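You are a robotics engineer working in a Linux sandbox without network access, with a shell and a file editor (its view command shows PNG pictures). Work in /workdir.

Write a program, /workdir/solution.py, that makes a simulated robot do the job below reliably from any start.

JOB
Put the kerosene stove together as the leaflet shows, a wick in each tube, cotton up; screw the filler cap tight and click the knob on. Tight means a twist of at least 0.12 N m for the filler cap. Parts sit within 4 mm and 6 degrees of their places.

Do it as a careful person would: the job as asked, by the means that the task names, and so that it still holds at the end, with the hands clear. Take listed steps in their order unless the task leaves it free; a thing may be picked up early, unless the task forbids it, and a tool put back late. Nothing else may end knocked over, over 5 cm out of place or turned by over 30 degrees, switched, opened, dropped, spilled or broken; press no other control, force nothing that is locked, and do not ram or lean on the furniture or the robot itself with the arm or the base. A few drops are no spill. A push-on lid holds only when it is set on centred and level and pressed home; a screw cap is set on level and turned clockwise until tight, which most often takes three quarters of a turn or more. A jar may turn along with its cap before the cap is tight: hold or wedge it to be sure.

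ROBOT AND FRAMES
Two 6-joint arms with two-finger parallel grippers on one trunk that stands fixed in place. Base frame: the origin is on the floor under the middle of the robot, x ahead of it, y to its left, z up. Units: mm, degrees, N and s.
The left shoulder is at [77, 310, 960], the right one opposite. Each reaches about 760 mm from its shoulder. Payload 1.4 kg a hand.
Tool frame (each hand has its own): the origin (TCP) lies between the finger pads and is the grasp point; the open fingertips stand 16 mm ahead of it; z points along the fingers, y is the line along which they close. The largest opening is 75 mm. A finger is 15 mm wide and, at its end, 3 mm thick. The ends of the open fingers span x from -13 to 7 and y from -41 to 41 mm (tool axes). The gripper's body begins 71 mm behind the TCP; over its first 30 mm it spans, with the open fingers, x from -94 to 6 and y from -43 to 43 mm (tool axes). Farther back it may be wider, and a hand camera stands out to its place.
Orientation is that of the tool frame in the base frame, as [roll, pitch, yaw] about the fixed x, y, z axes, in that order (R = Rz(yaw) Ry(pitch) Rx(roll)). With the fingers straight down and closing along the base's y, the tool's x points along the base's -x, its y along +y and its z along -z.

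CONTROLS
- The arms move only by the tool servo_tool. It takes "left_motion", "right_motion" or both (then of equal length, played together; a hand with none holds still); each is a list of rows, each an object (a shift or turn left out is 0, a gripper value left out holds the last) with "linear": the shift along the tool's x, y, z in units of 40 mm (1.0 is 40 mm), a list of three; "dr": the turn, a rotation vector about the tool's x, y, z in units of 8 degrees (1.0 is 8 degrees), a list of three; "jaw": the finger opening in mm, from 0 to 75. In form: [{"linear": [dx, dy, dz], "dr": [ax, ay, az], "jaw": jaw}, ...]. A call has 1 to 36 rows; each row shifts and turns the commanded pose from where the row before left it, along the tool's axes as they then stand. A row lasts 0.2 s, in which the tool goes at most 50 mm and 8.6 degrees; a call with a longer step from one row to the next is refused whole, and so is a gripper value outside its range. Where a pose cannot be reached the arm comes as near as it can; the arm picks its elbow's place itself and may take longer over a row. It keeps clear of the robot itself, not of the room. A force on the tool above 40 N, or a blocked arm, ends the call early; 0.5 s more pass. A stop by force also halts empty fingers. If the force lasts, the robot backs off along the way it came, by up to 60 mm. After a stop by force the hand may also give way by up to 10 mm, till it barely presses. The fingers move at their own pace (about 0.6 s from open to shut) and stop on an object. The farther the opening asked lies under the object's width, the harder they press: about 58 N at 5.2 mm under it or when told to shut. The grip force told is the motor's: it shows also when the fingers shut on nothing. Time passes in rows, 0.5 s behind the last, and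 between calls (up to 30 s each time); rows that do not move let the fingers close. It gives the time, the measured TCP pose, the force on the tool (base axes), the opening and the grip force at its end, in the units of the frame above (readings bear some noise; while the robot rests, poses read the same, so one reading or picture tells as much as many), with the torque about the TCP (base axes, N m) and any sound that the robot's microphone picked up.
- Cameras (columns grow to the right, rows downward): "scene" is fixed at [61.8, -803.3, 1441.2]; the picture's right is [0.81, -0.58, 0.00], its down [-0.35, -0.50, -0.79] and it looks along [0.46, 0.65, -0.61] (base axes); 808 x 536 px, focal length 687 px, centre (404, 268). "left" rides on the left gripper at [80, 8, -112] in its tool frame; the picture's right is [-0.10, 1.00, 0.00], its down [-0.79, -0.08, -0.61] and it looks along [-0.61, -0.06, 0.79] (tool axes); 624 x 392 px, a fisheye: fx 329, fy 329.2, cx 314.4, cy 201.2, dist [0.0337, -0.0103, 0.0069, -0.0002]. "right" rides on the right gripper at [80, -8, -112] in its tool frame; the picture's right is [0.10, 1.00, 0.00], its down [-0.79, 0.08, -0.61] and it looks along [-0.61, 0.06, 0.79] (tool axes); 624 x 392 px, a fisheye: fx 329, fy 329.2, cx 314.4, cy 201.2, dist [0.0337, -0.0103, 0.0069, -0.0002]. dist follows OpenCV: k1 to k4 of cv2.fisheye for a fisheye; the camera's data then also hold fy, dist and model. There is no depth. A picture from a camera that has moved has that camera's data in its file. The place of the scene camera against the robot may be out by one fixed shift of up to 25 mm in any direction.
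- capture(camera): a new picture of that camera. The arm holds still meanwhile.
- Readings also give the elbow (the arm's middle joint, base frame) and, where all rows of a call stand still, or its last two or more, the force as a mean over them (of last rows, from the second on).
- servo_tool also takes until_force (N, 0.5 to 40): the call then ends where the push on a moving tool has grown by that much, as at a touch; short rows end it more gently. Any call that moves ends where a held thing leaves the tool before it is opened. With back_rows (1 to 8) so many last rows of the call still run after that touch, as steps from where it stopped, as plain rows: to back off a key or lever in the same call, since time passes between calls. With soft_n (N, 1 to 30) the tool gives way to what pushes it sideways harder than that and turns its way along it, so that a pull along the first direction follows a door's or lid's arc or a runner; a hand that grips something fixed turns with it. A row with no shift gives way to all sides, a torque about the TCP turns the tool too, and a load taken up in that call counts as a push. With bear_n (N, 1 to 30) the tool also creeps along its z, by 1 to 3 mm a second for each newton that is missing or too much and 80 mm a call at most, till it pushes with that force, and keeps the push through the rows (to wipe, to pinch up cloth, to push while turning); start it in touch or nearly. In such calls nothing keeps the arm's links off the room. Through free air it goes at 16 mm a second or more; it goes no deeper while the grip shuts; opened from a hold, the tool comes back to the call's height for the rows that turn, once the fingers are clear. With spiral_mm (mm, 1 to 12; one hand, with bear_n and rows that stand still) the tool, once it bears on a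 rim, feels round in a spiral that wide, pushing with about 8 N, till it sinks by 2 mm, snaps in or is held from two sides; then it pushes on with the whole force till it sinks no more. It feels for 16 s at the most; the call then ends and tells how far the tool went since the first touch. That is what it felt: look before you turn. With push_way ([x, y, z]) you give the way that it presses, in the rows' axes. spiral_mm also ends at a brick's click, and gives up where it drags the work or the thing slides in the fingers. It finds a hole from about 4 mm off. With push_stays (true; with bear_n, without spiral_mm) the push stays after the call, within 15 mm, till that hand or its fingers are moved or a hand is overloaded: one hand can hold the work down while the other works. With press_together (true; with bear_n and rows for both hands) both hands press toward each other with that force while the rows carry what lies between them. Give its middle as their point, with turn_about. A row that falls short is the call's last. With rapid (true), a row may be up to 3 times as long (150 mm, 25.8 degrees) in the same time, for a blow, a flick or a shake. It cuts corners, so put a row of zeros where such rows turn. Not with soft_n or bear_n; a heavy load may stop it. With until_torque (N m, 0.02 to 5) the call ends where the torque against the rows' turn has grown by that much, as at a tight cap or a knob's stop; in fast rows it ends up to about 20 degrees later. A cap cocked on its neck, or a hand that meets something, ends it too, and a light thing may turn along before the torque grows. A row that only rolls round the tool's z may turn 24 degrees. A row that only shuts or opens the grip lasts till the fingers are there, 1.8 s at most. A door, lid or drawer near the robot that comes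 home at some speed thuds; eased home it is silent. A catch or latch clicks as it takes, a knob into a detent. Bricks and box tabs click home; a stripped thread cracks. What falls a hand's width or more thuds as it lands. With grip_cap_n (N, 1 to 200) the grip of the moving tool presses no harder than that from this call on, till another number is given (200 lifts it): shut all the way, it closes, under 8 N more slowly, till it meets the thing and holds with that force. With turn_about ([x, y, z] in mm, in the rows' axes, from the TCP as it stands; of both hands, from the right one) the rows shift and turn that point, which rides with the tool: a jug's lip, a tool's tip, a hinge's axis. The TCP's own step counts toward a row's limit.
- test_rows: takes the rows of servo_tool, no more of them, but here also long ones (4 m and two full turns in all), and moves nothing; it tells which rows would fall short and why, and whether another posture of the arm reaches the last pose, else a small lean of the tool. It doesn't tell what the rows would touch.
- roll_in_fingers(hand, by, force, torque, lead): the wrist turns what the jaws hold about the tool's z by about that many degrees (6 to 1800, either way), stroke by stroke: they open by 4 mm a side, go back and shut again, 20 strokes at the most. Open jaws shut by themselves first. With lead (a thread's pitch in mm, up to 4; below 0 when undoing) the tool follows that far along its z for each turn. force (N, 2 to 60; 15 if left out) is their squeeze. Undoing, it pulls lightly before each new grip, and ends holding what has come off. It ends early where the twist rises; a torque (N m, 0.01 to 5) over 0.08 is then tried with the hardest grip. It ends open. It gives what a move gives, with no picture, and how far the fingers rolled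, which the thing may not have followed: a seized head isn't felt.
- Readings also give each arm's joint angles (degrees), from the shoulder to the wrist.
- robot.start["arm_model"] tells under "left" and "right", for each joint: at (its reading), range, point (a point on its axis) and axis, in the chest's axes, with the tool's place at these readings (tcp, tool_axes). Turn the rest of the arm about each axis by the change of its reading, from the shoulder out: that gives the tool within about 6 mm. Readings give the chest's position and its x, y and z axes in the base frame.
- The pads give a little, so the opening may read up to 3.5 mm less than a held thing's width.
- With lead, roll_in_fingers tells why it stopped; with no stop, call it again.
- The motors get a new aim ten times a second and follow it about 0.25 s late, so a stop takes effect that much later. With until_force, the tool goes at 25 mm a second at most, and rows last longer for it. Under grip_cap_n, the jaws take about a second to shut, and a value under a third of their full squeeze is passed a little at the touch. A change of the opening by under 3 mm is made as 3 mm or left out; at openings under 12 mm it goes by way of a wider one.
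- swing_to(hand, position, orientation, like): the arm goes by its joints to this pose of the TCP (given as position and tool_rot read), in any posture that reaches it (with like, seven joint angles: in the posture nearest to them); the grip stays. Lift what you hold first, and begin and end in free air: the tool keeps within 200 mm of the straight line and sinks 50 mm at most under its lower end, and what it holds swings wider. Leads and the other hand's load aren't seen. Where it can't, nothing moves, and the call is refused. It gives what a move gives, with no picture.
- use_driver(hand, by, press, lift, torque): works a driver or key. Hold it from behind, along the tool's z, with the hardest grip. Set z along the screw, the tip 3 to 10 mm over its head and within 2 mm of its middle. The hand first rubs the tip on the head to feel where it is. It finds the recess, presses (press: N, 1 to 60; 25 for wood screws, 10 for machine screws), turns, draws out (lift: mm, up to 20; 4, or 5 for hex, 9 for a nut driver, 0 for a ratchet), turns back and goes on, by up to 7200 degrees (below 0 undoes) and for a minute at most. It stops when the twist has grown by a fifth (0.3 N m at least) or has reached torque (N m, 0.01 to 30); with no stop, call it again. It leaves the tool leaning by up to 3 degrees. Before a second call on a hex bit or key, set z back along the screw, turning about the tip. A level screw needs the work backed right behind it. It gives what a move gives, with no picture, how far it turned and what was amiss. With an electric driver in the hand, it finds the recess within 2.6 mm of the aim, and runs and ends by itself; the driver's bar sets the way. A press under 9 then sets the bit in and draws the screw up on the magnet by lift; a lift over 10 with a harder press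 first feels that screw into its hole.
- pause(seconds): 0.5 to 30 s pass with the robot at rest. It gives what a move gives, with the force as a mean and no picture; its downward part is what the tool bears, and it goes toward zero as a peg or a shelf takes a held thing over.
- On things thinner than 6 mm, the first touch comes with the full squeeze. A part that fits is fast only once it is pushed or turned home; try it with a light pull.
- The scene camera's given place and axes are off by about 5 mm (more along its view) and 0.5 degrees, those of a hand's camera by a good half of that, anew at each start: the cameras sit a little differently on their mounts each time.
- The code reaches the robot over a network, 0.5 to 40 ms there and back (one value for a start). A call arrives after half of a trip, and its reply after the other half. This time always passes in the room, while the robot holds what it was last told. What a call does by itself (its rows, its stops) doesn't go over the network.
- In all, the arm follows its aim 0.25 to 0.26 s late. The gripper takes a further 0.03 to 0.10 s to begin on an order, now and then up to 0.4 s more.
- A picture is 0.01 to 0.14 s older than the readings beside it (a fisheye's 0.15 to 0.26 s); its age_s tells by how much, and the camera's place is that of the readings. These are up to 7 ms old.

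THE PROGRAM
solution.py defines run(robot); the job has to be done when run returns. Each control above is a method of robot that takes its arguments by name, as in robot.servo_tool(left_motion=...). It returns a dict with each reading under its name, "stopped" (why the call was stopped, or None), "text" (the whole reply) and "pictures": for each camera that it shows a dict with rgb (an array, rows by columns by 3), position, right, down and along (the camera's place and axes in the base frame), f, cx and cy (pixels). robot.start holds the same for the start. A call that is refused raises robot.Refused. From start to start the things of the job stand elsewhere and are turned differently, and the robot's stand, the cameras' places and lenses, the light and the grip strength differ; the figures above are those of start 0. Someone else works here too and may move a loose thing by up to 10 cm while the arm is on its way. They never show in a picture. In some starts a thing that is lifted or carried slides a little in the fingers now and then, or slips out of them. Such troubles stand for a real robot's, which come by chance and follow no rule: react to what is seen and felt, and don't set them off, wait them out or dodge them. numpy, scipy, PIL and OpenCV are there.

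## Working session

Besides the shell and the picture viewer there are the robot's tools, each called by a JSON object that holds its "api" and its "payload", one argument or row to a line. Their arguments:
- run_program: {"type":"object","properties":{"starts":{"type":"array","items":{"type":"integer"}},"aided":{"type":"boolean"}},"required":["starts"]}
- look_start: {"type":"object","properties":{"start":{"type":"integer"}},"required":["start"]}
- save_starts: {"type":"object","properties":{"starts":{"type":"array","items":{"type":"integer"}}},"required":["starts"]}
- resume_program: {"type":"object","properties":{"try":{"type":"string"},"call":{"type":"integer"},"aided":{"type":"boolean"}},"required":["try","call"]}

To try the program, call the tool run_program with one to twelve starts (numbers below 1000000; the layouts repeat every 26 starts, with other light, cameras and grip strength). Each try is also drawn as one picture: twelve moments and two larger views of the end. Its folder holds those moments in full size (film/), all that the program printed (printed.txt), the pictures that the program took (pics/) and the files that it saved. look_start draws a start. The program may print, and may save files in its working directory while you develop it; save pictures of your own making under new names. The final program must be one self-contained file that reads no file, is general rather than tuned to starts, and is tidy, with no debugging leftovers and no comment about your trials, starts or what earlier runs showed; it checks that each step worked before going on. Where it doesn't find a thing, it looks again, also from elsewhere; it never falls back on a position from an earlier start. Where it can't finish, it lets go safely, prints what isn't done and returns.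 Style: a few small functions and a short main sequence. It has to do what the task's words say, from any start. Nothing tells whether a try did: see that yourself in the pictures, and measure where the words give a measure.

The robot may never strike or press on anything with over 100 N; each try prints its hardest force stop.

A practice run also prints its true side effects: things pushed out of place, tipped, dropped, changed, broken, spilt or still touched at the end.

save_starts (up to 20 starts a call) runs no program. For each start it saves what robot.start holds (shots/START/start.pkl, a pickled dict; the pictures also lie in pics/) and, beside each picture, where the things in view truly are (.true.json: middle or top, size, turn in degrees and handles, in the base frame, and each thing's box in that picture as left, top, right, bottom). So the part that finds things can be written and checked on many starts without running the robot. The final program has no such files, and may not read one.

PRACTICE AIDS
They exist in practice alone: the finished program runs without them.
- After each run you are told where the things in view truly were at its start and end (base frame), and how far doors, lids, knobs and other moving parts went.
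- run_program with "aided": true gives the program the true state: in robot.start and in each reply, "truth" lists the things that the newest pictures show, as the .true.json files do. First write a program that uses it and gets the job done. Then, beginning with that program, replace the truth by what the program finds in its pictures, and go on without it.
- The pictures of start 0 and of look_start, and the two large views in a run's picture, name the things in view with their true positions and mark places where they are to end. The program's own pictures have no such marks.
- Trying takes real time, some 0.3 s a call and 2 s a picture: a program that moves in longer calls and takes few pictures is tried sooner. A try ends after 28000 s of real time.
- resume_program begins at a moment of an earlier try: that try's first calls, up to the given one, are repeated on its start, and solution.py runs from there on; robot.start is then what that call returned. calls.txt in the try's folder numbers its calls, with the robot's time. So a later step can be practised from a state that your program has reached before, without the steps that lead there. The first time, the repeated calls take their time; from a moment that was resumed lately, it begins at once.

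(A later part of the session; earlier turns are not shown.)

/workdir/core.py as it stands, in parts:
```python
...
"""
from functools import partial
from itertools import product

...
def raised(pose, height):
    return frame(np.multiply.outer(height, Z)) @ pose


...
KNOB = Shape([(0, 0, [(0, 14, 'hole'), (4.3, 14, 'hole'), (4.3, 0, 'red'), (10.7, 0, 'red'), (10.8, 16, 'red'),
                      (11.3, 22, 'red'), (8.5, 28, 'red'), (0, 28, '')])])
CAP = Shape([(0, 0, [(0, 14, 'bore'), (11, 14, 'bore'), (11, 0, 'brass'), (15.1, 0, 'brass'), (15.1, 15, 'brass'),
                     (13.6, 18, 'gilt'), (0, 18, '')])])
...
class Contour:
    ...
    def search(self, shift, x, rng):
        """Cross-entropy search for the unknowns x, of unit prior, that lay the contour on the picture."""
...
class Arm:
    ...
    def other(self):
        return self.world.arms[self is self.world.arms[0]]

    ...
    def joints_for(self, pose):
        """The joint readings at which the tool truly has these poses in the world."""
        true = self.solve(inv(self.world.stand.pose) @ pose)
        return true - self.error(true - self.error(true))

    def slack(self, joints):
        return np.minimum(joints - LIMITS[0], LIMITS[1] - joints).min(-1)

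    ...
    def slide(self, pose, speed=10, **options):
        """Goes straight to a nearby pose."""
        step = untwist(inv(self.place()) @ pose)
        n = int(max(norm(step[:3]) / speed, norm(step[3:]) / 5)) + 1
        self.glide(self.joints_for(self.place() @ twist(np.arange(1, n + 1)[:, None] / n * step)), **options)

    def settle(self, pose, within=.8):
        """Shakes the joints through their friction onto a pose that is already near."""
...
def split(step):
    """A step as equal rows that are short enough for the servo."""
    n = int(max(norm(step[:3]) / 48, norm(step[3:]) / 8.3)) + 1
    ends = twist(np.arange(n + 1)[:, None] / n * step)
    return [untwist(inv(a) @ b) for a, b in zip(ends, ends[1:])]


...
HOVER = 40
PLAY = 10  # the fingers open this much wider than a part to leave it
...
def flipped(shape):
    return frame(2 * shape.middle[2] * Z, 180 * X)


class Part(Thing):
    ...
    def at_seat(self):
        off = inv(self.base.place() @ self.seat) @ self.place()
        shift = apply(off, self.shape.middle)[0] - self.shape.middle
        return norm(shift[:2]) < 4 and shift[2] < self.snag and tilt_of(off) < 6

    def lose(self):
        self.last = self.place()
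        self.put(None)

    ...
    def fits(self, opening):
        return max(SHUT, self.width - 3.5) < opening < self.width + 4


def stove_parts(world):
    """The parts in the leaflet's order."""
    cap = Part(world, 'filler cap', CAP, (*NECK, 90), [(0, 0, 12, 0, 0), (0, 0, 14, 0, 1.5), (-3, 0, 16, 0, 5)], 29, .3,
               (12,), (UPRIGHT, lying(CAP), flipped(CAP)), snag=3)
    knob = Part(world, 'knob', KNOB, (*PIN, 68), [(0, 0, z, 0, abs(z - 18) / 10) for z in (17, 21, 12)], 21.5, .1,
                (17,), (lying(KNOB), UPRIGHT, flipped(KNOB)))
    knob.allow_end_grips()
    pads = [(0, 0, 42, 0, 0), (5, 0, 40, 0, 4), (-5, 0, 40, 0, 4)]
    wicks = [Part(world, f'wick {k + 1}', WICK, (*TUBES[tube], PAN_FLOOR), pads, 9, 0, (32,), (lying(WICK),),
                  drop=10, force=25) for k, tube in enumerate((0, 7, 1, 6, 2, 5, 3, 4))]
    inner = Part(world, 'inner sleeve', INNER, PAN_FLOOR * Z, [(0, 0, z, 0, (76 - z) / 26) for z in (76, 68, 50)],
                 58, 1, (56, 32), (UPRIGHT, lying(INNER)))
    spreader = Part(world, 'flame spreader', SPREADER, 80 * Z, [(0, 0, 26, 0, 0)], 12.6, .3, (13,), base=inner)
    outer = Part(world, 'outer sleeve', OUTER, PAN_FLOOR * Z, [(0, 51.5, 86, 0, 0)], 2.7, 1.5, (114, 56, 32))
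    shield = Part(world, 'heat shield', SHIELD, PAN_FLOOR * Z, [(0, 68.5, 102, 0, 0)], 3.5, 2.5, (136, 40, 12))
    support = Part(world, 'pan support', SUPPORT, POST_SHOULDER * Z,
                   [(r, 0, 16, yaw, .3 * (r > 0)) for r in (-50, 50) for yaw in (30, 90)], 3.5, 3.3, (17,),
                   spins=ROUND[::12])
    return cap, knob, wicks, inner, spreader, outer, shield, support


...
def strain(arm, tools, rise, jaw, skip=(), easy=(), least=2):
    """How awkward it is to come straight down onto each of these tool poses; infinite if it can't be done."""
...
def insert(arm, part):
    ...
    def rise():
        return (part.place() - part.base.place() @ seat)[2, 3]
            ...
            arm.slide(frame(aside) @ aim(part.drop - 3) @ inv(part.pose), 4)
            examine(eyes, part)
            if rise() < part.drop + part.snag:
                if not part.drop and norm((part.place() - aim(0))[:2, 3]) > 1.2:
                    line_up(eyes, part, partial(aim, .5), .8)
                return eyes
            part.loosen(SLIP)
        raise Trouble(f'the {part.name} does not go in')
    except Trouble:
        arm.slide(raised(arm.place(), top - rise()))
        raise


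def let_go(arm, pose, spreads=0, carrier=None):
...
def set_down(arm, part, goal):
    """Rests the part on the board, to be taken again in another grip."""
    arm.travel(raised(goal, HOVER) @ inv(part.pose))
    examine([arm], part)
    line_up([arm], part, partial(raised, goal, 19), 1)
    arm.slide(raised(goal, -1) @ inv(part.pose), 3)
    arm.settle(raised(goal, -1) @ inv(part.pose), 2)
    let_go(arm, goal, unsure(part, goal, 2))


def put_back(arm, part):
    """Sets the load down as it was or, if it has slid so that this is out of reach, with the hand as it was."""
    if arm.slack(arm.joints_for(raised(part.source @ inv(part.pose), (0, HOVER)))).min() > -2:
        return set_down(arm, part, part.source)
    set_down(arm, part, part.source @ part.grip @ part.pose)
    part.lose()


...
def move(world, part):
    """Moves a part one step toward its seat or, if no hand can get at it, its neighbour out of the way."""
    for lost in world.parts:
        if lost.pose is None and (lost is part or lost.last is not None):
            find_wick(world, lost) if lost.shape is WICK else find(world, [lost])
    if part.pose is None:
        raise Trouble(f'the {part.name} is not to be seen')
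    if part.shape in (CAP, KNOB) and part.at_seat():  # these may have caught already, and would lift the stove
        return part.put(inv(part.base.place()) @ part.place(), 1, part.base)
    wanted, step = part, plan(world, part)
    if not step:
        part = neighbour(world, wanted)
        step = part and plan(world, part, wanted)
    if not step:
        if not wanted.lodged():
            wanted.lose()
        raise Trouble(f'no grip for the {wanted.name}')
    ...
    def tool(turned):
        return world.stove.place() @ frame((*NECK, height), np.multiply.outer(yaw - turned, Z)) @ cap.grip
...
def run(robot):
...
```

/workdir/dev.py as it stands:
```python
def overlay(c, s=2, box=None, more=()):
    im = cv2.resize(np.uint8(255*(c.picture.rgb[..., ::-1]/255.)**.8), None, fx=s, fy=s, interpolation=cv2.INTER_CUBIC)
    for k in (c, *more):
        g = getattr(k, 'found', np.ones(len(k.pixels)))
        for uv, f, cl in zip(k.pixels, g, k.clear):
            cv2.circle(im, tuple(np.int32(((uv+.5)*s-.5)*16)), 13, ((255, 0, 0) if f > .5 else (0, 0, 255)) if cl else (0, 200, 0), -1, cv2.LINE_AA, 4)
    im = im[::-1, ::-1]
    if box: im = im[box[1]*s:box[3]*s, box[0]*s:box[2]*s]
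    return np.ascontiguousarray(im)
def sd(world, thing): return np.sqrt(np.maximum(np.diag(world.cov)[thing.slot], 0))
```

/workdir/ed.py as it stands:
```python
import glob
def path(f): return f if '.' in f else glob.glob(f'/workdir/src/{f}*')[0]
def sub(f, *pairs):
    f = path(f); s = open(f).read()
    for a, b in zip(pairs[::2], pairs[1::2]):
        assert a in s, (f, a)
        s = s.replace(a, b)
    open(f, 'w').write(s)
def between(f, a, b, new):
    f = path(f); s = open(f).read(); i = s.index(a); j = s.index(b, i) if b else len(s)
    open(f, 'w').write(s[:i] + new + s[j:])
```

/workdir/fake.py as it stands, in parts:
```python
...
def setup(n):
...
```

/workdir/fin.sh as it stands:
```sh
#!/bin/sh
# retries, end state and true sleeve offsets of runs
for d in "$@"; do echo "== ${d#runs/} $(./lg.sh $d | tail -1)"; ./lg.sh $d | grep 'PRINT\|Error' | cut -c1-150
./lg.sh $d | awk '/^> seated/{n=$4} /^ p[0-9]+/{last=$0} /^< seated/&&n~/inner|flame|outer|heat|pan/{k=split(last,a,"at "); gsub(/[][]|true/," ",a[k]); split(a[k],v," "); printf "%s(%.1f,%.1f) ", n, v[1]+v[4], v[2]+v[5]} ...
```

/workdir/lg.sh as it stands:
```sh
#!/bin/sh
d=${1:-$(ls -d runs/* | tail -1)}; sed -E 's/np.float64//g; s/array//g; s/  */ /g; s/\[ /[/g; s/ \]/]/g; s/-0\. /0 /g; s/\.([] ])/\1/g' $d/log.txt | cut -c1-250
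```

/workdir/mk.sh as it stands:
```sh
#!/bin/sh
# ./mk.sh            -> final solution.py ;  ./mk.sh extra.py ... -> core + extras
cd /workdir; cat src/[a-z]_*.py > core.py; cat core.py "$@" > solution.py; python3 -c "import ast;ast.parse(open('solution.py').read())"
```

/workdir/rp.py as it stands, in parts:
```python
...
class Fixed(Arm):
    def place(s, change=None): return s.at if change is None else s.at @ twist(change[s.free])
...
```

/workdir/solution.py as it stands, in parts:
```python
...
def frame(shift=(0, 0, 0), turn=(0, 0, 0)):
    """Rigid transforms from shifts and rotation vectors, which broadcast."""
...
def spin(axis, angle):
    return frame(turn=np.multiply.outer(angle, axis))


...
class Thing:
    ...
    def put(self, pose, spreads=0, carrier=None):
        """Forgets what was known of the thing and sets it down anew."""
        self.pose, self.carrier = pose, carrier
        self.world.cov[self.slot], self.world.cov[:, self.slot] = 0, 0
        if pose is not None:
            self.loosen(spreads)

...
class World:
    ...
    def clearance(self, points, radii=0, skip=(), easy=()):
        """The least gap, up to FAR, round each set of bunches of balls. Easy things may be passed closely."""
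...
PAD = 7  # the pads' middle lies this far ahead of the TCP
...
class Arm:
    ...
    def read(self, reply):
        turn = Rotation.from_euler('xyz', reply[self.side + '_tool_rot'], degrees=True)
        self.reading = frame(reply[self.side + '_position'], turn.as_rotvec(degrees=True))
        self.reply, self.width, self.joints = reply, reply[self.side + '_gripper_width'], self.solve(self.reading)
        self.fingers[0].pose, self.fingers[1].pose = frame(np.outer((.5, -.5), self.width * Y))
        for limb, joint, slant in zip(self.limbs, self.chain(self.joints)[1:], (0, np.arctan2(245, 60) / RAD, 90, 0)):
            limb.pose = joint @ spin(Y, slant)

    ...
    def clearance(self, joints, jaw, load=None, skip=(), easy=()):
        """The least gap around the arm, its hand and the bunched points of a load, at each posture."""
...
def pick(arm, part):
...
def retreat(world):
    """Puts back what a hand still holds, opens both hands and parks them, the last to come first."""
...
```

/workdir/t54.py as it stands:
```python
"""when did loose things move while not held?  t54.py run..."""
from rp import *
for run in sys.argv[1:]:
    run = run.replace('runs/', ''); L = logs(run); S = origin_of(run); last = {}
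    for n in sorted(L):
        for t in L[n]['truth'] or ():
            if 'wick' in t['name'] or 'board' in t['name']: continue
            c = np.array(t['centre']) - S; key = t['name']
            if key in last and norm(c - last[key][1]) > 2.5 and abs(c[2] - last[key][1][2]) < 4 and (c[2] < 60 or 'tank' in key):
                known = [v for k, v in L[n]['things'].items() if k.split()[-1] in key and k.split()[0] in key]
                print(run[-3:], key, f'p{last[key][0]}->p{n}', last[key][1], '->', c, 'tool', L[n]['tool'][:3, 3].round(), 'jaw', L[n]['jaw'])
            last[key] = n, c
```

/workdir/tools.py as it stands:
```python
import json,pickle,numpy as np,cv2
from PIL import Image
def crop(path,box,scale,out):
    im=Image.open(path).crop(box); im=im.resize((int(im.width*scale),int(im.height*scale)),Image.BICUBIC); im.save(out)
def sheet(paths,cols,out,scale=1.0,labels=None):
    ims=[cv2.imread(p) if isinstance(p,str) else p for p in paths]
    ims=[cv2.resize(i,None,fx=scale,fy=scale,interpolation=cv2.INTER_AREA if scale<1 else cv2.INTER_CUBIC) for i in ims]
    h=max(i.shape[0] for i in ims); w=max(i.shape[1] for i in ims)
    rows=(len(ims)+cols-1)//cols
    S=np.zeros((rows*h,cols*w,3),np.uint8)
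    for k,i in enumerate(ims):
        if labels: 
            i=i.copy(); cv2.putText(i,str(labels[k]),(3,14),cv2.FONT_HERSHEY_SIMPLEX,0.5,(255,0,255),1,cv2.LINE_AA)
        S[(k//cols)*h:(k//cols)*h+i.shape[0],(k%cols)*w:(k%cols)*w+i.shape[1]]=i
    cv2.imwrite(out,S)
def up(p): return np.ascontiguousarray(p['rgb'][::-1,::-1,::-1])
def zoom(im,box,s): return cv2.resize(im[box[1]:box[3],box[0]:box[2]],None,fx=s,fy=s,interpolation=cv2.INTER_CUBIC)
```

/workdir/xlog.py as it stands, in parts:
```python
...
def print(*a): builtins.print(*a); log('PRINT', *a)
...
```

View /workdir/v/a.png

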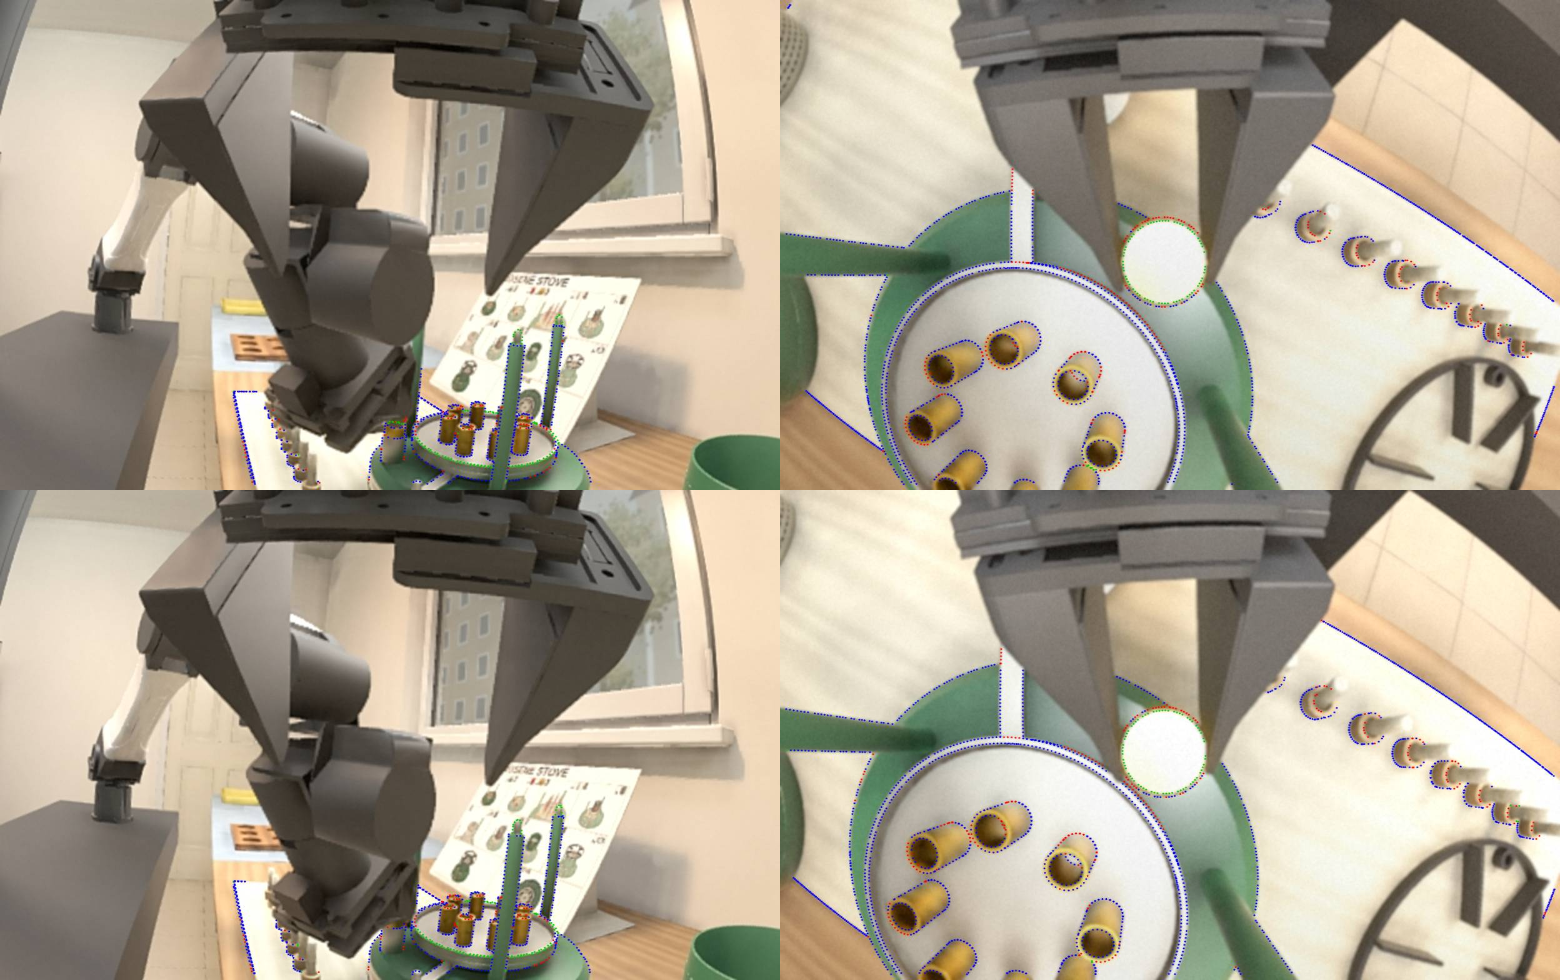

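```bash
cd /workdir; cat > t61.py <<'E'
import sys, glob, re, subprocess
name = sys.argv[1]
for d in sorted(glob.glob('runs/03[2-9]_*') + glob.glob('runs/04[014-9]_*')):
    try: L = subprocess.run(['./lg.sh', d], capture_output=True, text=True).stdout.split('\n')
    except Exception: continue
    on, rows, plan = False, [], ''
    for l in L:
        if l.startswith('< plan'): plan = re.search(r'place\(.*?\)', l).group(0) if 'place' in l else ''
        if l.startswith('> insert') and name in l: on, rows = True, []; side = l.split()[-1][0]; continue
        if on and (l.startswith('<') or l.startswith('PRINT')):
            on = False
            if rows: print(d[5:], side, plan, len(rows), 'q_on', rows[0][0], rows[-1][0], 'z', [f'{r[1]:.0f}{r[2]:+.0f}' for r in rows[-4:]], l[:30] if l.startswith('PRINT') else '')
        if on and name in l and 'true[' in l:
            m = re.search(r'p\d+ c\d+ (\w+) .*?(\d\.\d\d).* at \[(.*?)\] true\[(.*?)\]', l)
            rows.append((m.group(2) if len(m.group(1)) == 2 else '-', float(m.group(3).split()[2]), float(m.group(4).split()[2])))
E
python3 t61.py 'filler cap' | sed "s/'//g"
```

```text
032_start107 l place(yaw -40 lean 15) 3 q_on 0.66 0.67 z [129-1, 111-1, 100-0] 
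032_start111 l place(yaw -140 lean 0) 6 q_on 0.63 0.48 z [111-1, 111-1, 110-1, 100-1] 
032_start112 l place(yaw -40 lean 15) 3 q_on 0.65 0.63 z [123-0, 110+0, 99-0] 
032_start116 l place(yaw -140 lean -45) 3 q_on 0.64 0.60 z [120-2, 111-1, 101-2] 
032_start120 l place(yaw -150 lean -35) 3 q_on 0.57 0.47 z [121-2, 111-2, 101-2] 
032_start122 r place(yaw 140 lean -10) 5 q_on 0.17 0.60 z [116+0, 114-0, 112+0, 100-0] 
032_start126 r place(yaw -20 lean 15) 3 q_on 0.73 0.67 z [127-0, 109-1, 100-1] 
032_start126 r place(yaw 30 lean 30) 3 q_on 0.68 0.62 z [106+1, 94-0, 94-1] 
032_start128 r place(yaw 140 lean -35) 3 q_on 0.56 0.52 z [122-2, 112-2, 100-1] 
035_start108 r place(yaw -20 lean 5) 4 q_on 0.58 0.69 z [124-0, 111-1, 111-0, 100-1] 
035_start110 l place(yaw -50 lean 15) 4 q_on 0.56 0.64 z [129-1, 112-0, 111-0, 100-1] 
035_start117 r place(yaw 150 lean -40) 3 q_on 0.16 0.41 z [120-1, 112-1, 100-1] 
035_start118 r place(yaw -30 lean -15) 4 q_on 0.49 0.43 z [118-2, 110-1, 111-1, 100-1] 
035_start123 r place(yaw -20 lean 5) 3 q_on 0.62 0.68 z [125-1, 111-1, 100-1] 
035_start125 r place(yaw -20 lean 10) 3 q_on 0.62 0.60 z [125-1, 112-1, 100-1] 
036_start105 l place(yaw -40 lean 10) 3 q_on 0.50 0.63 z [127+0, 111+0, 99-0] 
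036_start119 r place(yaw -20 lean 10) 5 q_on 0.60 0.52 z [110-0, 110-0, 112-0, 100-0] 
036_start121 l place(yaw -80 lean 5) 3 q_on 0.66 0.49 z [124-0, 110-0, 99+0] 
036_start139 r place(yaw -20 lean 10) 3 q_on 0.63 0.67 z [127-0, 111-1, 100-1] 
036_start155 r place(yaw -20 lean 15) 4 q_on 0.65 0.63 z [124-0, 111-0, 111-1, 100-1] 
036_start166 r place(yaw -20 lean 10) 4 q_on 0.45 0.63 z [129-1, 109-0, 111-1, 100-1] 
038_start208 r place(yaw -20 lean 15) 3 q_on 0.66 0.65 z [128-1, 113-1, 100-1] 
038_start210 l place(yaw -40 lean 20) 4 q_on 0.54 0.48 z [126+0, 111-1, 112-0, 100-0] 
038_start211 l place(yaw -40 lean 15) 4 q_on 0.75 0.53 z [129-1, 112-1, 112-0, 99-0] 
038_start213 r place(yaw -20 lean 5) 6 q_on 0.61 0.68 z [111-1, 113-1, 110-2, 100-1] 
038_start215 l place(yaw -130 lean 5) 5 q_on 0.22 0.53 z [112+2, 113-0, 112-0, 99-0] 
038_start219 r place(yaw -20 lean 0) 3 q_on 0.69 0.70 z [126-0, 111-1, 100-1] 
038_start228 l place(yaw -40 lean 15) 4 q_on 0.61 0.57 z [127-1, 112-1, 111-1, 100-1] 
038_start232 r place(yaw 140 lean -35) 5 q_on 0.56 0.28 z [111-2, 113-1, 111-1, 101-2] 
039_start230 r place(yaw -20 lean 20) 4 q_on 0.74 0.72 z [128-1, 108-0, 110-0, 100-1] 
039_start233 r place(yaw -20 lean 15) 4 q_on 0.67 0.60 z [128-1, 112-1, 112-1, 100-1] 
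039_start242 l place(yaw -40 lean 10) 3 q_on 0.67 0.68 z [125-1, 112-0, 100-0] 
039_start243 r place(yaw -20 lean 5) 5 q_on 0.66 0.71 z [109-1, 111-1, 111-1, 100-1] 
039_start246 l place(yaw -140 lean -35) 11 q_on 0.31 0.02 z [112-4, 104-4, 110-4, 104-5] PRINT the filler cap does not 
039_start246 l place(yaw -139 lean -35) 8 q_on 0.58 0.41 z [111-3, 102-3, 112-2, 102-3] 
039_start248 r place(yaw -30 lean -15) 4 q_on 0.76 0.70 z [122-1, 111-2, 110-2, 101-2] 
039_start250 r place(yaw 60 lean 45) 4 q_on 0.70 0.65 z [122-1, 111-1, 110-0, 100-1] 
039_start257 r place(yaw -20 lean 5) 3 q_on 0.64 0.76 z [124-0, 110+0, 99-0] 
040_start269 r place(yaw -20 lean 5) 3 q_on 0.78 0.69 z [127-1, 111-1, 100-1] 
040_start272 l place(yaw -140 lean -40) 8 q_on 0.26 0.22 z [101-1, 101-1, 101-1, 101-1] 
040_start273 r place(yaw 150 lean -40) 3 q_on 0.52 0.18 z [123-2, 110-1, 101-2] 
040_start274 r place(yaw 130 lean -15) 6 q_on 0.69 0.54 z [112-1, 111-1, 112-1, 100-1] 
040_start276 r place(yaw 70 lean 50) 4 q_on 0.75 0.47 z [126-1, 112+0, 111-1, 100-0] 
040_start282 r place(yaw -20 lean 20) 4 q_on 0.75 0.64 z [129-1, 108-0, 112-1, 100-0] 
040_start284 r place(yaw 140 lean -35) 4 q_on 0.66 0.59 z [126-2, 112-2, 113-2, 101-2] 
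040_start285 r place(yaw -20 lean 15) 4 q_on 0.62 0.69 z [124-0, 110-0, 112-1, 100-1] 
041_start276 r place(yaw 70 lean 50) 3 q_on 0.56 0.69 z [126-0, 112-0, 100-1] 
041_start282 r place(yaw -20 lean 20) 3 q_on 0.69 0.71 z [128-1, 110-1, 100-1] 
041_start289 l place(yaw -40 lean 15) 4 q_on 0.60 0.57 z [130-1, 112-1, 114-0, 99-0] 
041_start293 l place(yaw -140 lean 5) 4 q_on 0.50 0.48 z [121+1, 110+0, 112-0, 99-0] 
041_start295 r place(yaw -20 lean 5) 3 q_on 0.54 0.66 z [128-1, 111-1, 100-1] 
041_start298 l place(yaw -140 lean -35) 4 q_on 0.44 0.47 z [124-2, 111-2, 112-2, 101-2] 
041_start308 r place(yaw -20 lean 20) 4 q_on 0.73 0.72 z [127-1, 111-1, 110-1, 100-1] 
041_start310 r place(yaw 140 lean -40) 3 q_on 0.62 0.59 z [114-3, 110-4, 111-4] PRINT the right arm was stoppe
041_start310 r place(yaw 40 lean 30) 4 q_on 0.58 0.66 z [106-1, 100+0, 100+1, 100-1] 
044_start293 l place(yaw -40 lean 10) 4 q_on 0.52 0.61 z [126-2, 110-1, 111-2, 101-2] 
044_start295 r place(yaw -20 lean 5) 3 q_on 0.64 0.56 z [126-2, 110-1, 100-1] 
044_start310 r place(yaw 140 lean -35) 4 q_on 0.55 0.28 z [121-2, 111-3, 111-3, 102-3] 
044_start312 r place(yaw -20 lean 15) 4 q_on 0.73 0.70 z [128-0, 110-0, 111-1, 100-1] 
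044_start326 r place(yaw -30 lean -15) 4 q_on 0.65 0.47 z [122-0, 110-1, 112-2, 100-1] 
044_start328 r place(yaw 70 lean 50) 4 q_on 0.52 0.59 z [125-1, 111-0, 111-0, 100-0] 
044_start336 l place(yaw -150 lean -35) 12 q_on 0.08 0.00 z [104-5, 104-5, 104-6, 104-5] PRINT the filler cap does not 
044_start337 r place(yaw -20 lean 15) 3 q_on 0.68 0.75 z [127-0, 112-1, 100-1] 
```

```bash
cd /workdir; ./fin.sh runs/044_start295 runs/044_start310 runs/044_start293 runs/044_start337 runs/044_start328 runs/044_start326 runs/044_start312; grep -l 'leant\|out of reach' runs/044*/log.txt; grep -h 'NOTE' runs/044*/log.txt | grep -v 'out of reach' | cut -c1-200 | sed -E 's/call [0-9]+//' | sort | uniq -c | sort -rn | head -20; python3 t54.py runs/044* | tail -40
```

```text
== 044_start295 END 4322s cpu 695s calls 786 pics 263
PRINT the inner sleeve is not where it was; trying again
inner(1.4,-2.7) flame(-0.3,-1.1) outer(0.7,-0.5) heat(2.2,-2.0) pan(0.9,-1.8) 
== 044_start310 END 4449s cpu 727s calls 788 pics 279
inner(-0.2,2.1) flame(0.6,0.7) outer(-0.1,0.0) heat(0.3,-1.6) pan(1.8,-0.7) 
== 044_start293 END 3875s cpu 495s calls 720 pics 250
PRINT the right arm was stopped: stopped in row 7 (right hand): the held thing left the tool; the commanded pose is now the measured one; trying again
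inner(-2.2,-0.6) flame(-1.8,-0.1) outer(-1.9,-0.7) heat(-1.0,0.5) pan(-1.6,-1.2) 
== 044_start337 END 4581s cpu 814s calls 807 pics 272
PRINT the inner sleeve is not where it was; trying again
PRINT the inner sleeve is not where it was; trying again
inner(0.9,0.8) flame(0.8,0.2) outer(1.9,0.0) heat(0.7,-0.1) pan(1.8,-0.6) 
== 044_start328 END 3815s cpu 539s calls 717 pics 253
PRINT the pan support is not where it was; trying again
inner(0.9,2.5) flame(1.5,1.0) outer(-0.1,1.1) heat(0.0,1.8) pan(0.9,-0.4) 
== 044_start326 END 4164s cpu 608s calls 762 pics 272
inner(2.0,2.9) flame(1.3,1.6) outer(0.8,2.2) heat(2.2,1.0) pan(0.9,1.9) 
== 044_start312 END 3886s cpu 491s calls 717 pics 252
inner(-2.5,0.6) flame(-2.1,-0.6) outer(-0.8,1.3) heat(0.7,0.6) pan(-0.6,-0.8) 
runs/044_start336/log.txt
      1  F7.2z114 F10.5z114 F14.6z113   NOTE  None ['heard: snap']
      1  F5.6z115 F8.6z115 F13.7z114 F17.4z114 F20.8z114   NOTE  None ['heard: snap']
      1  F5.5z114 F9.1z114   NOTE  None ['heard: snap']
      1  F4.7z114 F8.0z114   NOTE  None ['heard: snap']
      1  F4.6z115 F8.6z114 F13.1z113 F16.5z113 F19.9z113 F21.3z113   NOTE  None ['heard: snap']
      1  F4.5z114 F10.0z113 F12.4z113   NOTE  None ['heard: snap']
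      1  F4.0z114 F7.4z114 F12.4z113 F16.7z112 F19.4z112   NOTE  None ['heard: snap']
      1    NOTE  stopped in row 7 (right hand): the held thing left the tool; the commanded pose is now the measured one ['stopped in row 7 (right hand): the held thing left the tool; the commanded po
293 lever knob p25->p26 [-145. -359.   11.] -> [-143. -355.   11.] tool [-245.  -50.  248.] jaw 75.0
295 inner burner sleeve p166->p167 [  22. -486.   18.] -> [  35. -486.   17.] tool [  22. -517.   41.] jaw 74.1
310 lever knob p53->p54 [-195. -221.   50.] -> [-102. -197.   53.] tool [-104. -200.   63.] jaw 21.3
312 lever knob p17->p18 [-177.   24.   11.] -> [-172.   25.   11.] tool [-208.   78.   18.] jaw 45.0
326 lever knob p29->p30 [-193. -124.   11.] -> [-193. -129.   11.] tool [ -86. -226.  133.] jaw 2.9
326 lever knob p66->p67 [-193. -128.   51.] -> [-152. -265.   52.] tool [-152. -263.   63.] jaw 21.2
328 pan support p236->p237 [  7. 280.  13.] -> [-46. 319.  13.] tool [-36. 307.  63.] jaw 19.6
336 pan support p43->p44 [-35. 316.  13.] -> [-41. 336.  13.] tool [-225.   87.   59.] jaw 28.8
336 stove tank p43->p44 [ -3.   0. 103.] -> [-36. 118. 103.] tool [-225.   87.   59.] jaw 28.8
```

```bash
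cd /workdir; python3 t61.py 'knob' | sed "s/'//g" | awk '{print}' | grep -v '03[2-6]_' | cut -c1-130; for p in 'inner sleeve' 'flame spreader' 'outer sleeve' 'heat shield' 'pan support' wick; do echo "== $p"; python3 t61.py "$p" | sed "s/'//g" > /tmp/x.txt; wc -l < /tmp/x.txt; awk '($10<0.25 && $9<0.25) || /PRINT/' /tmp/x.txt | grep -v '03[2-6]_' | cut -c1-140 | head -12; done
```

```text
038_start208 r place(yaw -90 lean -55) 3 q_on 0.69 0.73 z [114+1, 98+0, 81+0] 
038_start210 r place(yaw -80 lean -50) 3 q_on 0.46 0.56 z [115+3, 100+2, 80+2] 
038_start211 r place(yaw 80 lean 65) 3 q_on 0.52 0.65 z [114+0, 99+1, 81+0] 
038_start213 r place(yaw -90 lean -65) 4 q_on 0.49 0.68 z [115-1, 100+0, 99+0, 81+0] 
038_start215 r place(yaw 130 lean -50) 8 q_on 0.43 0.52 z [84+0, 83+1, 83+1, 82+2] 
038_start219 r place(yaw -90 lean -65) 3 q_on 0.71 0.70 z [111+1, 99+0, 81+0] 
038_start228 r place(yaw 130 lean -45) 6 q_on 0.49 0.26 z [99+0, 99+0, 99+0, 81+0] 
038_start232 l place(yaw -160 lean -40) 4 q_on 0.56 0.56 z [112+1, 98+1, 99+1, 80+1] 
039_start230 r place(yaw -80 lean -50) 4 q_on 0.23 0.13 z [109+2, 96+2, 95+3, 80+1] 
039_start233 r place(yaw -100 lean -60) 4 q_on 0.70 0.68 z [113-0, 100+0, 100-1, 81-0] 
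039_start242 r place(yaw 140 lean -65) 3 q_on 0.51 0.56 z [110+2, 100+2, 81+1] 
039_start243 r place(yaw 60 lean 60) 3 q_on 0.74 0.74 z [113-0, 99+0, 82+0] 
039_start246 r place(yaw 91 lean 65) 4 q_on 0.72 0.60 z [110+0, 98+0, 99+1, 80+1] 
039_start248 r place(yaw 90 lean 65) 3 q_on 0.74 0.71 z [112-0, 99-0, 81+0] 
039_start250 r place(yaw 150 lean -65) 3 q_on 0.58 0.63 z [115+0, 99+0, 81+0] 
039_start257 r place(yaw 60 lean 65) 3 q_on 0.71 0.72 z [114+0, 99+1, 81+0] 
040_start269 r place(yaw 60 lean 55) 4 q_on 0.73 0.57 z [103-0, 97-0, 99-0, 80+1] 
040_start272 r place(yaw 90 lean 65) 4 q_on 0.75 0.67 z [108-1, 99+0, 99+0, 81+0] 
040_start273 r place(yaw -10 lean 65) 4 q_on 0.17 0.46 z [110-0, 97+1, 100+1, 82+1] 
040_start274 r place(yaw 79 lean 55) 5 q_on 0.54 0.64 z [99-0, 81+0, 83+0, 83+0] 
040_start276 r place(yaw 150 lean -65) 3 q_on 0.64 0.66 z [114+0, 98+0, 81+0] 
040_start282 r place(yaw -80 lean -50) 4 q_on 0.69 0.69 z [113+1, 100+0, 100+0, 80+1] 
040_start284 r place(yaw 81 lean 60) 3 q_on 0.69 0.63 z [114+0, 98+0, 81+0] 
040_start285 r place(yaw -100 lean -60) 3 q_on 0.68 0.59 z [114+0, 100-0, 81+0] 
041_start276 r place(yaw 149 lean -65) 5 q_on 0.65 0.70 z [100+0, 92-0, 99-0, 81+0] 
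041_start282 r place(yaw -80 lean -50) 3 q_on 0.70 0.67 z [113+1, 99+1, 80+1] 
041_start289 r place(yaw 70 lean 65) 3 q_on 0.74 0.61 z [112+0, 99-0, 81-0] 
041_start293 r place(yaw 140 lean -55) 4 q_on 0.62 0.26 z [112+2, 100+1, 99+1, 81+1] 
041_start295 r place(yaw -100 lean -60) 14 q_on 0.70 0.64 z [97-5, 98-4, 99-5, 98-4] PRINT the knob does not go in;
041_start295 r place(yaw -100 lean -60) 14 q_on 0.60 0.68 z [96-2, 98-3, 99-3, 97-3] PRINT the knob does not go in;
041_start295 r place(yaw -100 lean -60) 14 q_on 0.66 0.67 z [99-3, 99-3, 99-4, 98-4] PRINT the knob does not go in;
041_start295 r place(yaw -100 lean -60) 13 q_on 0.66 0.68 z [99-3, 97-3, 98-3, 97-3] PRINT the knob does not go in;
041_start295 r place(yaw 140 lean -65) 11 q_on 0.61 0.56 z [98-3, 97-3, 98-3, 97-3] PRINT the knob does not go in;
041_start295 r place(yaw 139 lean -65) 12 q_on 0.36 0.38 z [99-3, 96-2, 98-3, 96-2] PRINT the knob does not go in;
041_start295 r place(yaw 139 lean -65) 12 q_on 0.57 0.56 z [98-3, 97-3, 98-3, 97-3] PRINT the knob does not go in;
041_start295 r place(yaw 140 lean -65) 13 q_on 0.43 0.59 z [99-3, 97-3, 98-2, 96-2] PRINT the knob does not go in;
041_start295 r place(yaw 140 lean -65) 12 q_on 0.45 0.00 z [107-14, 108-16, 109-16, 109-16] PRINT the knob sits badly in t
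041_start295 r place(yaw 70 lean 65) 3 q_on 0.74 0.72 z [114+0, 98+0, 81-0] 
041_start298 r place(yaw 90 lean 65) 3 q_on 0.74 0.69 z [108+0, 99+1, 81+1] 
041_start308 r place(yaw -80 lean -40) 3 q_on 0.75 0.57 z [118+0, 100+1, 80+1] 
041_start310 r place(yaw 80 lean 55) 3 q_on 0.72 0.63 z [115+1, 100+0, 80+1] 
044_start293 r place(yaw 130 lean -50) 4 q_on 0.63 0.46 z [115+1, 99+2, 100+2, 81+1] 
044_start295 r place(yaw 60 lean 55) 4 q_on 0.72 0.63 z [112+0, 98+1, 99+0, 80+1] 
044_start310 r place(yaw -80 lean -55) 4 q_on 0.68 0.68 z [114+0, 99-0, 99-0, 81+0] 
044_start312 r place(yaw -90 lean -55) 4 q_on 0.68 0.58 z [113+0, 100+0, 99-0, 81-0] 
044_start326 r place(yaw 89 lean 55) 4 q_on 0.62 0.54 z [112+0, 99-0, 100-0, 81+0] 
044_start328 r place(yaw 149 lean -65) 3 q_on 0.35 0.62 z [118-1, 98-1, 81-0] 
044_start337 r place(yaw -100 lean -60) 3 q_on 0.66 0.70 z [112+0, 100+0, 81+0] 
== inner sleeve
58
== flame spreader
57
== outer sleeve
58
040_start273 r place(yaw 50 lean 30) 1 q_on 0.78 0.78 z [267-1] PRINT the outer sleeve sits ba
== heat shield
58
040_start276 r place(yaw 50 lean 40) 1 q_on 0.75 0.75 z [286-0] PRINT the heat shield sits bad
== pan support
59
== wick
482
039_start246 r place(yaw 21 lean 25) 15 q_on 0.50 0.55 z [133-0, 121+0, 131+1, 120+0] PRINT the wick 2 does not go i
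044_start295 r place(yaw 20 lean 20) 3 q_on 0.12 0.13 z [153-1, 132-0, 108-1] 
```

```bash
cd /workdir; python3 - <<'E'
from ed import *
sub('a_math', "from functools import partial\n", "from contextlib import suppress\nfrom functools import partial\n")
sub('e_parts', "flipped(CAP)), snag=3)", "flipped(CAP)), snag=8)")
sub('e_parts', """    def lose(self):
""", """    def caught(self):
        \"\"\"Whether it may already hold on to the stove, which it would drag along if it were lifted.\"\"\"
        return self.shape in (CAP, KNOB) and self.at_seat()

    def lose(self):
""")
sub('h_move', """    if part.shape in (CAP, KNOB) and part.at_seat():  # these may have caught already, and would lift the stove
""", """    if part.caught():
""")
sub('h_move', """    except Trouble:
        arm.slide(raised(arm.place(), top - rise()))
""", """    except Trouble:
        if part.caught() and part.fits(arm.width):
            return eyes
        arm.slide(raised(arm.place(), top - rise()))
""")
sub('h_move', """    arm.slide(raised(goal, -1) @ inv(part.pose), 3)
    arm.settle(raised(goal, -1) @ inv(part.pose), 2)
""", """    with suppress(Trouble):  # an arm that is stopped this low may let go all the same
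        arm.slide(raised(goal, -1) @ inv(part.pose), 3)
        arm.settle(raised(goal, -1) @ inv(part.pose), 2)
""")
sub('h_move', """    if arm.slack(arm.joints_for(raised(part.source @ inv(part.pose), (0, HOVER)))).min() > -2:
        return""", """    tool, skip = part.source @ inv(part.pose), [*arm.other().body, arm.world.board, arm.world.table]
    if np.isfinite(strain(arm, tool[None], HOVER, part.width + PLAY, skip, least=-3)):
        return""")
E
cat rp.py | head -60; sed -n 1,60p fake.py
```

```text
"""offline replay of logged pictures: scene(run, n) -> picture, world, parts"""
from core import *
import pickle, glob, json, sys, time
from tools import sheet
exec(open('dev.py').read())
np.set_printoptions(precision=2, suppress=True, linewidth=170)
class R_: start = pickle.load(open('shots/0/start.pkl', 'rb'))
_L = {}
def files(run): return sorted(glob.glob(f'runs/{run}/pics/*_*t.png'), key=lambda f: int(f.split('/')[-1].split('_')[0]))
def logs(run):
    if run not in _L: _L[run] = {d['n']: d for d in pickle.load(open(f'runs/{run}/log.pkl', 'rb'))}
    return _L[run]
def raw(run, n):
    f = files(run)[n + 1]; d = json.load(open(f[:-3] + 'json')); d['rgb'] = np.ascontiguousarray(cv2.imread(f)[..., ::-1]); return d, f.split('_')[-1][:-4]
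class Fixed(Arm):
    def place(s, change=None): return s.at if change is None else s.at @ twist(change[s.free])
    def gain(s):
        rows = np.zeros((6, len(s.world.state))); rows[:, s.free] = adjoint(s.at); return rows
def scene(run, n, keep=True):
    d = dict(logs(run)[n]); d['rgb'] = raw(run, n)[0]['rgb']
    w = World(); w.stand.put(frame((-450, 0, -752))); a = Fixed(R_, w, d['h']); a.at = d['tool']; a.free = w.reserve((.4, .4, .4, .1, .1, .1)); w.arms = [a]
    a.camera.put(inv(d['tool']) @ d['cam'], 0, a); [l.put(None) for l in a.limbs]; w.stand.pose = None
    a.width = d['jaw']; a.fingers[0].pose, a.fingers[1].pose = frame(np.outer((.5, -.5), a.width * Y))
    w.stove.put(d['things']['stove']); c, k, ws, *rest = stove_parts(w); P = {p.name.split()[0] if p not in ws else p.name: p for p in (c, k, *ws, *rest)}
    for p in P.values():
        if p.name in d['things'] and keep: p.put(d['things'][p.name])
    return Picture(d, a.camera), w, P
def origin_of(run):
    return np.array([float(x) for x in open(f'runs/{run}/log.txt').readline().strip()[3:].split(']')[0].split()])
def truth(run, n, key):
    return [(np.array(t['centre']) - origin_of(run), t['tilt'], t['yaw']) for t in logs(run)[n]['truth'] if key in t['name']]
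"""ideal offline robot without vision: checks planning on all layouts.  python3 fake.py 0 1 2 ..."""
import sys, pickle, json, time, os
import core
from core import *
np.set_printoptions(precision=1, suppress=True, linewidth=200)
class Fake:
    Refused = RuntimeError
    def __init__(s, n):
        s.start = pickle.load(open(f'shots/{n}/start.pkl', 'rb')); s.r = {k: v for k, v in s.start.items() if k != 'pictures'}; s.n = 0; s.want = 0
        s.pose = {h: frame(s.r[h + '_position'], Rotation.from_euler('xyz', s.r[h + '_tool_rot'], degrees=True).as_rotvec(degrees=True)) for h in ('left', 'right')}
        s.truth = {}
        for c in ('scene', 'left', 'right'):
            for t in json.load(open(f'shots/{n}/pics/000_{c}.true.json'))['things']: s.truth[t['name'] + (str(t['centre'][1]) if 'wick' in t['name'] else '')] = t
    def servo_tool(s, **k):
        s.n += 1
        for h in ('left', 'right'):
            for row in k.get(h + '_motion', ()):
                s.pose[h] = s.pose[h] @ frame(np.multiply(row['linear'], 40), np.multiply(row['dr'], 8)); s.r[h + '_gripper_width'] = max(row['jaw'], s.want)
            s.r[h + '_position'] = s.pose[h][:3, 3]; s.r[h + '_tool_rot'] = Rotation.from_matrix(s.pose[h][:3, :3]).as_euler('xyz', degrees=True)
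        return dict(s.r, stopped=None, text='snap')
core.Arm.glance = core.Arm.look = lambda a: None; core.World.see = lambda *a, **k: [1.]; core.patch = lambda *a: (1, 1)
core.Arm.bend = lambda a, j, *r, **k: 0 * j; core.FRICTION = 0
def lean_of(T): return f'({np.arctan2(-T[0,1],T[1,1])/RAD:.0f},{np.arctan2(-T[2,0],-T[2,2])/RAD:.0f})'
_plan = core.plan; _on = core.onlookers
def plan_(world, part, *a):
    t = time.time(); r0 = _plan(world, part, *a)
    if not r0: return print(' none', end='')
    r = (r0[0], part.grip, *r0[1:]); world.arms[0].robot.want = part.width
    if VERB or not part.name.startswith('wick'): print(f' {part.name.split()[0]}:{r[0].side[0]}{lean_of(r[2] @ r[1])}{lean_of(r[3] @ r[1])}' + ('' if r[4] else '*' + str(r[3][:2, 3].round())) + 'E' * int(abs(r[1][2, 1]) > .7) + (f'[{time.time() - t:.0f}s]' if time.time() - t > 3 else '') + '~' * (part.play < 10), end='')
    return r0
def on_(*a):
    r = _on(*a)
    if len(r) < 2: print('!blind', end='')
    return r
core.plan = plan_; core.onlookers = on_; VERB = os.environ.get('V')
def setup(n):
    robot = Fake(n); T = robot.truth; wk = [t['centre'] for k, t in T.items() if 'wick' in k]
    sx = wk[0][0] + 160; sy = [y for y in range(-180, 21, 50) if all(abs((c[1] - y - 69) % 38) < 1 and 0 <= c[1] - y - 69 < 270 for c in wk)][0]; S = np.array([sx, sy, 752.])
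    world = World(); world.stand.put(frame(-S)); world.stove.put(frame())
    world.arms = [Arm(robot, world, s) for s in ('left', 'right')]
    cap, knob, wicks, *rest = stove_parts(world)
    for wick, cup in zip(wicks, CUPS): wick.put(frame((*cup, 0)))
    for part in (cap, knob, *rest):
        key = {'sleeve': part.name.split()[0]}.get(part.name.split()[-1], part.name.split()[-1]); t = [t for k, t in T.items() if key in k][0]
        if 5 < t['tilt'] < 45: part.put([p for p in resting(part.shape, (np.array(t['centre']) - S) * (1, 1, 0), frame()) if tilt_of(p) > 3][0])
        else: part.put(frame(np.array(t['centre']) - S, (t['yaw'] + 90 * (key == 'support')) * Z) @ spin(Y, t['tilt']) @ frame(-part.shape.middle))
    if os.environ.get('FLIP'): knob.put(frame(knob.middle()) @ spin(Z, 180) @ frame(-knob.middle()) @ knob.pose)
    for arm in sorted(world.arms, key=lambda arm: -abs(arm.reading[1, 3])): arm.travel(arm.pose_at((-20, -12, 2, 84, 0, 0)))
    return robot, world, [cap, knob, *wicks, *rest]
if __name__ == '__main__':
    only = os.environ.get('P')
    for n in sys.argv[1:]:
        t0 = time.time(); print(n, end=':'); robot, world, parts = setup(n)
        for part in parts:
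            if only and not any(o in part.name for o in only.split(',')):
                if os.environ.get('STOP') and parts.index(part) > 1: break
                part.put(part.seat, 0, part.base); continue
            try:
                for _ in range(4):
                    if part.carrier is not part.base: core.move(world, part)
```

```bash
cd /workdir; ./mk.sh; sed -i 's/^core.Arm.bend = /core.turned_round = lambda *a: False; core.Arm.bend = /' fake.py; python3 -m pyflakes solution.py 2>&1 | head; awk 'length>120' solution.py | wc -l; python3 - <<'E'
import ast,re
src=open('/workdir/solution.py').read(); t=ast.parse(src)
names=[]
for n in t.body:
    if isinstance(n,(ast.FunctionDef,ast.ClassDef)):
        names.append(n.name)
        if isinstance(n,ast.ClassDef): names+=[m.name for m in n.body if isinstance(m,ast.FunctionDef) and m.name!='__init__']
    if isinstance(n,ast.Assign): names+=[x.id for tt in n.targets for x in ast.walk(tt) if isinstance(x,ast.Name)]
print([n for n in names if len(re.findall(r'\b'+n+r'\b',src))<2])
print([p for p in re.findall(r"^    '(\w+)': \(\(",src,re.M) if src.count(f"'{p}'")<2])
E
cat > t62.py <<'E'
from fake import *
robot, world, parts = setup(24)
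cap = parts[0]
arm, pose, goal, final = core.plan(world, cap)
cap.put(pose, 0); core.pick(arm, cap)
for slip in (0, 14):
    cap.pose = frame(PAD * Z) @ spin(Y, slip) @ frame(-PAD * Z) @ cap.pose
    tool, skip = cap.source @ inv(cap.pose), [*arm.other().body, arm.world.board, arm.world.table]
    print(slip, strain(arm, tool[None], HOVER, cap.width + PLAY, skip, least=-3), arm.clearance(arm.joints_for(tool[None]), 39, None, skip))
core.retreat(world); print(cap.pose, arm.load)
E
OMP_NUM_THREADS=1 timeout 500 python3 t62.py
```

```text
python3.13: No module named pyflakes
0
[]
[]
 filler:r(9,-2)(140,-30)[6s]0 [5.4] [2.6]
14 [inf] [-21.7]
None None
```

```bash
cd /workdir; ./mk.sh; cp -r src src_045; md5sum solution.py
```

```text
af37b255e479cab040a2ddb714236f1f  solution.py
```

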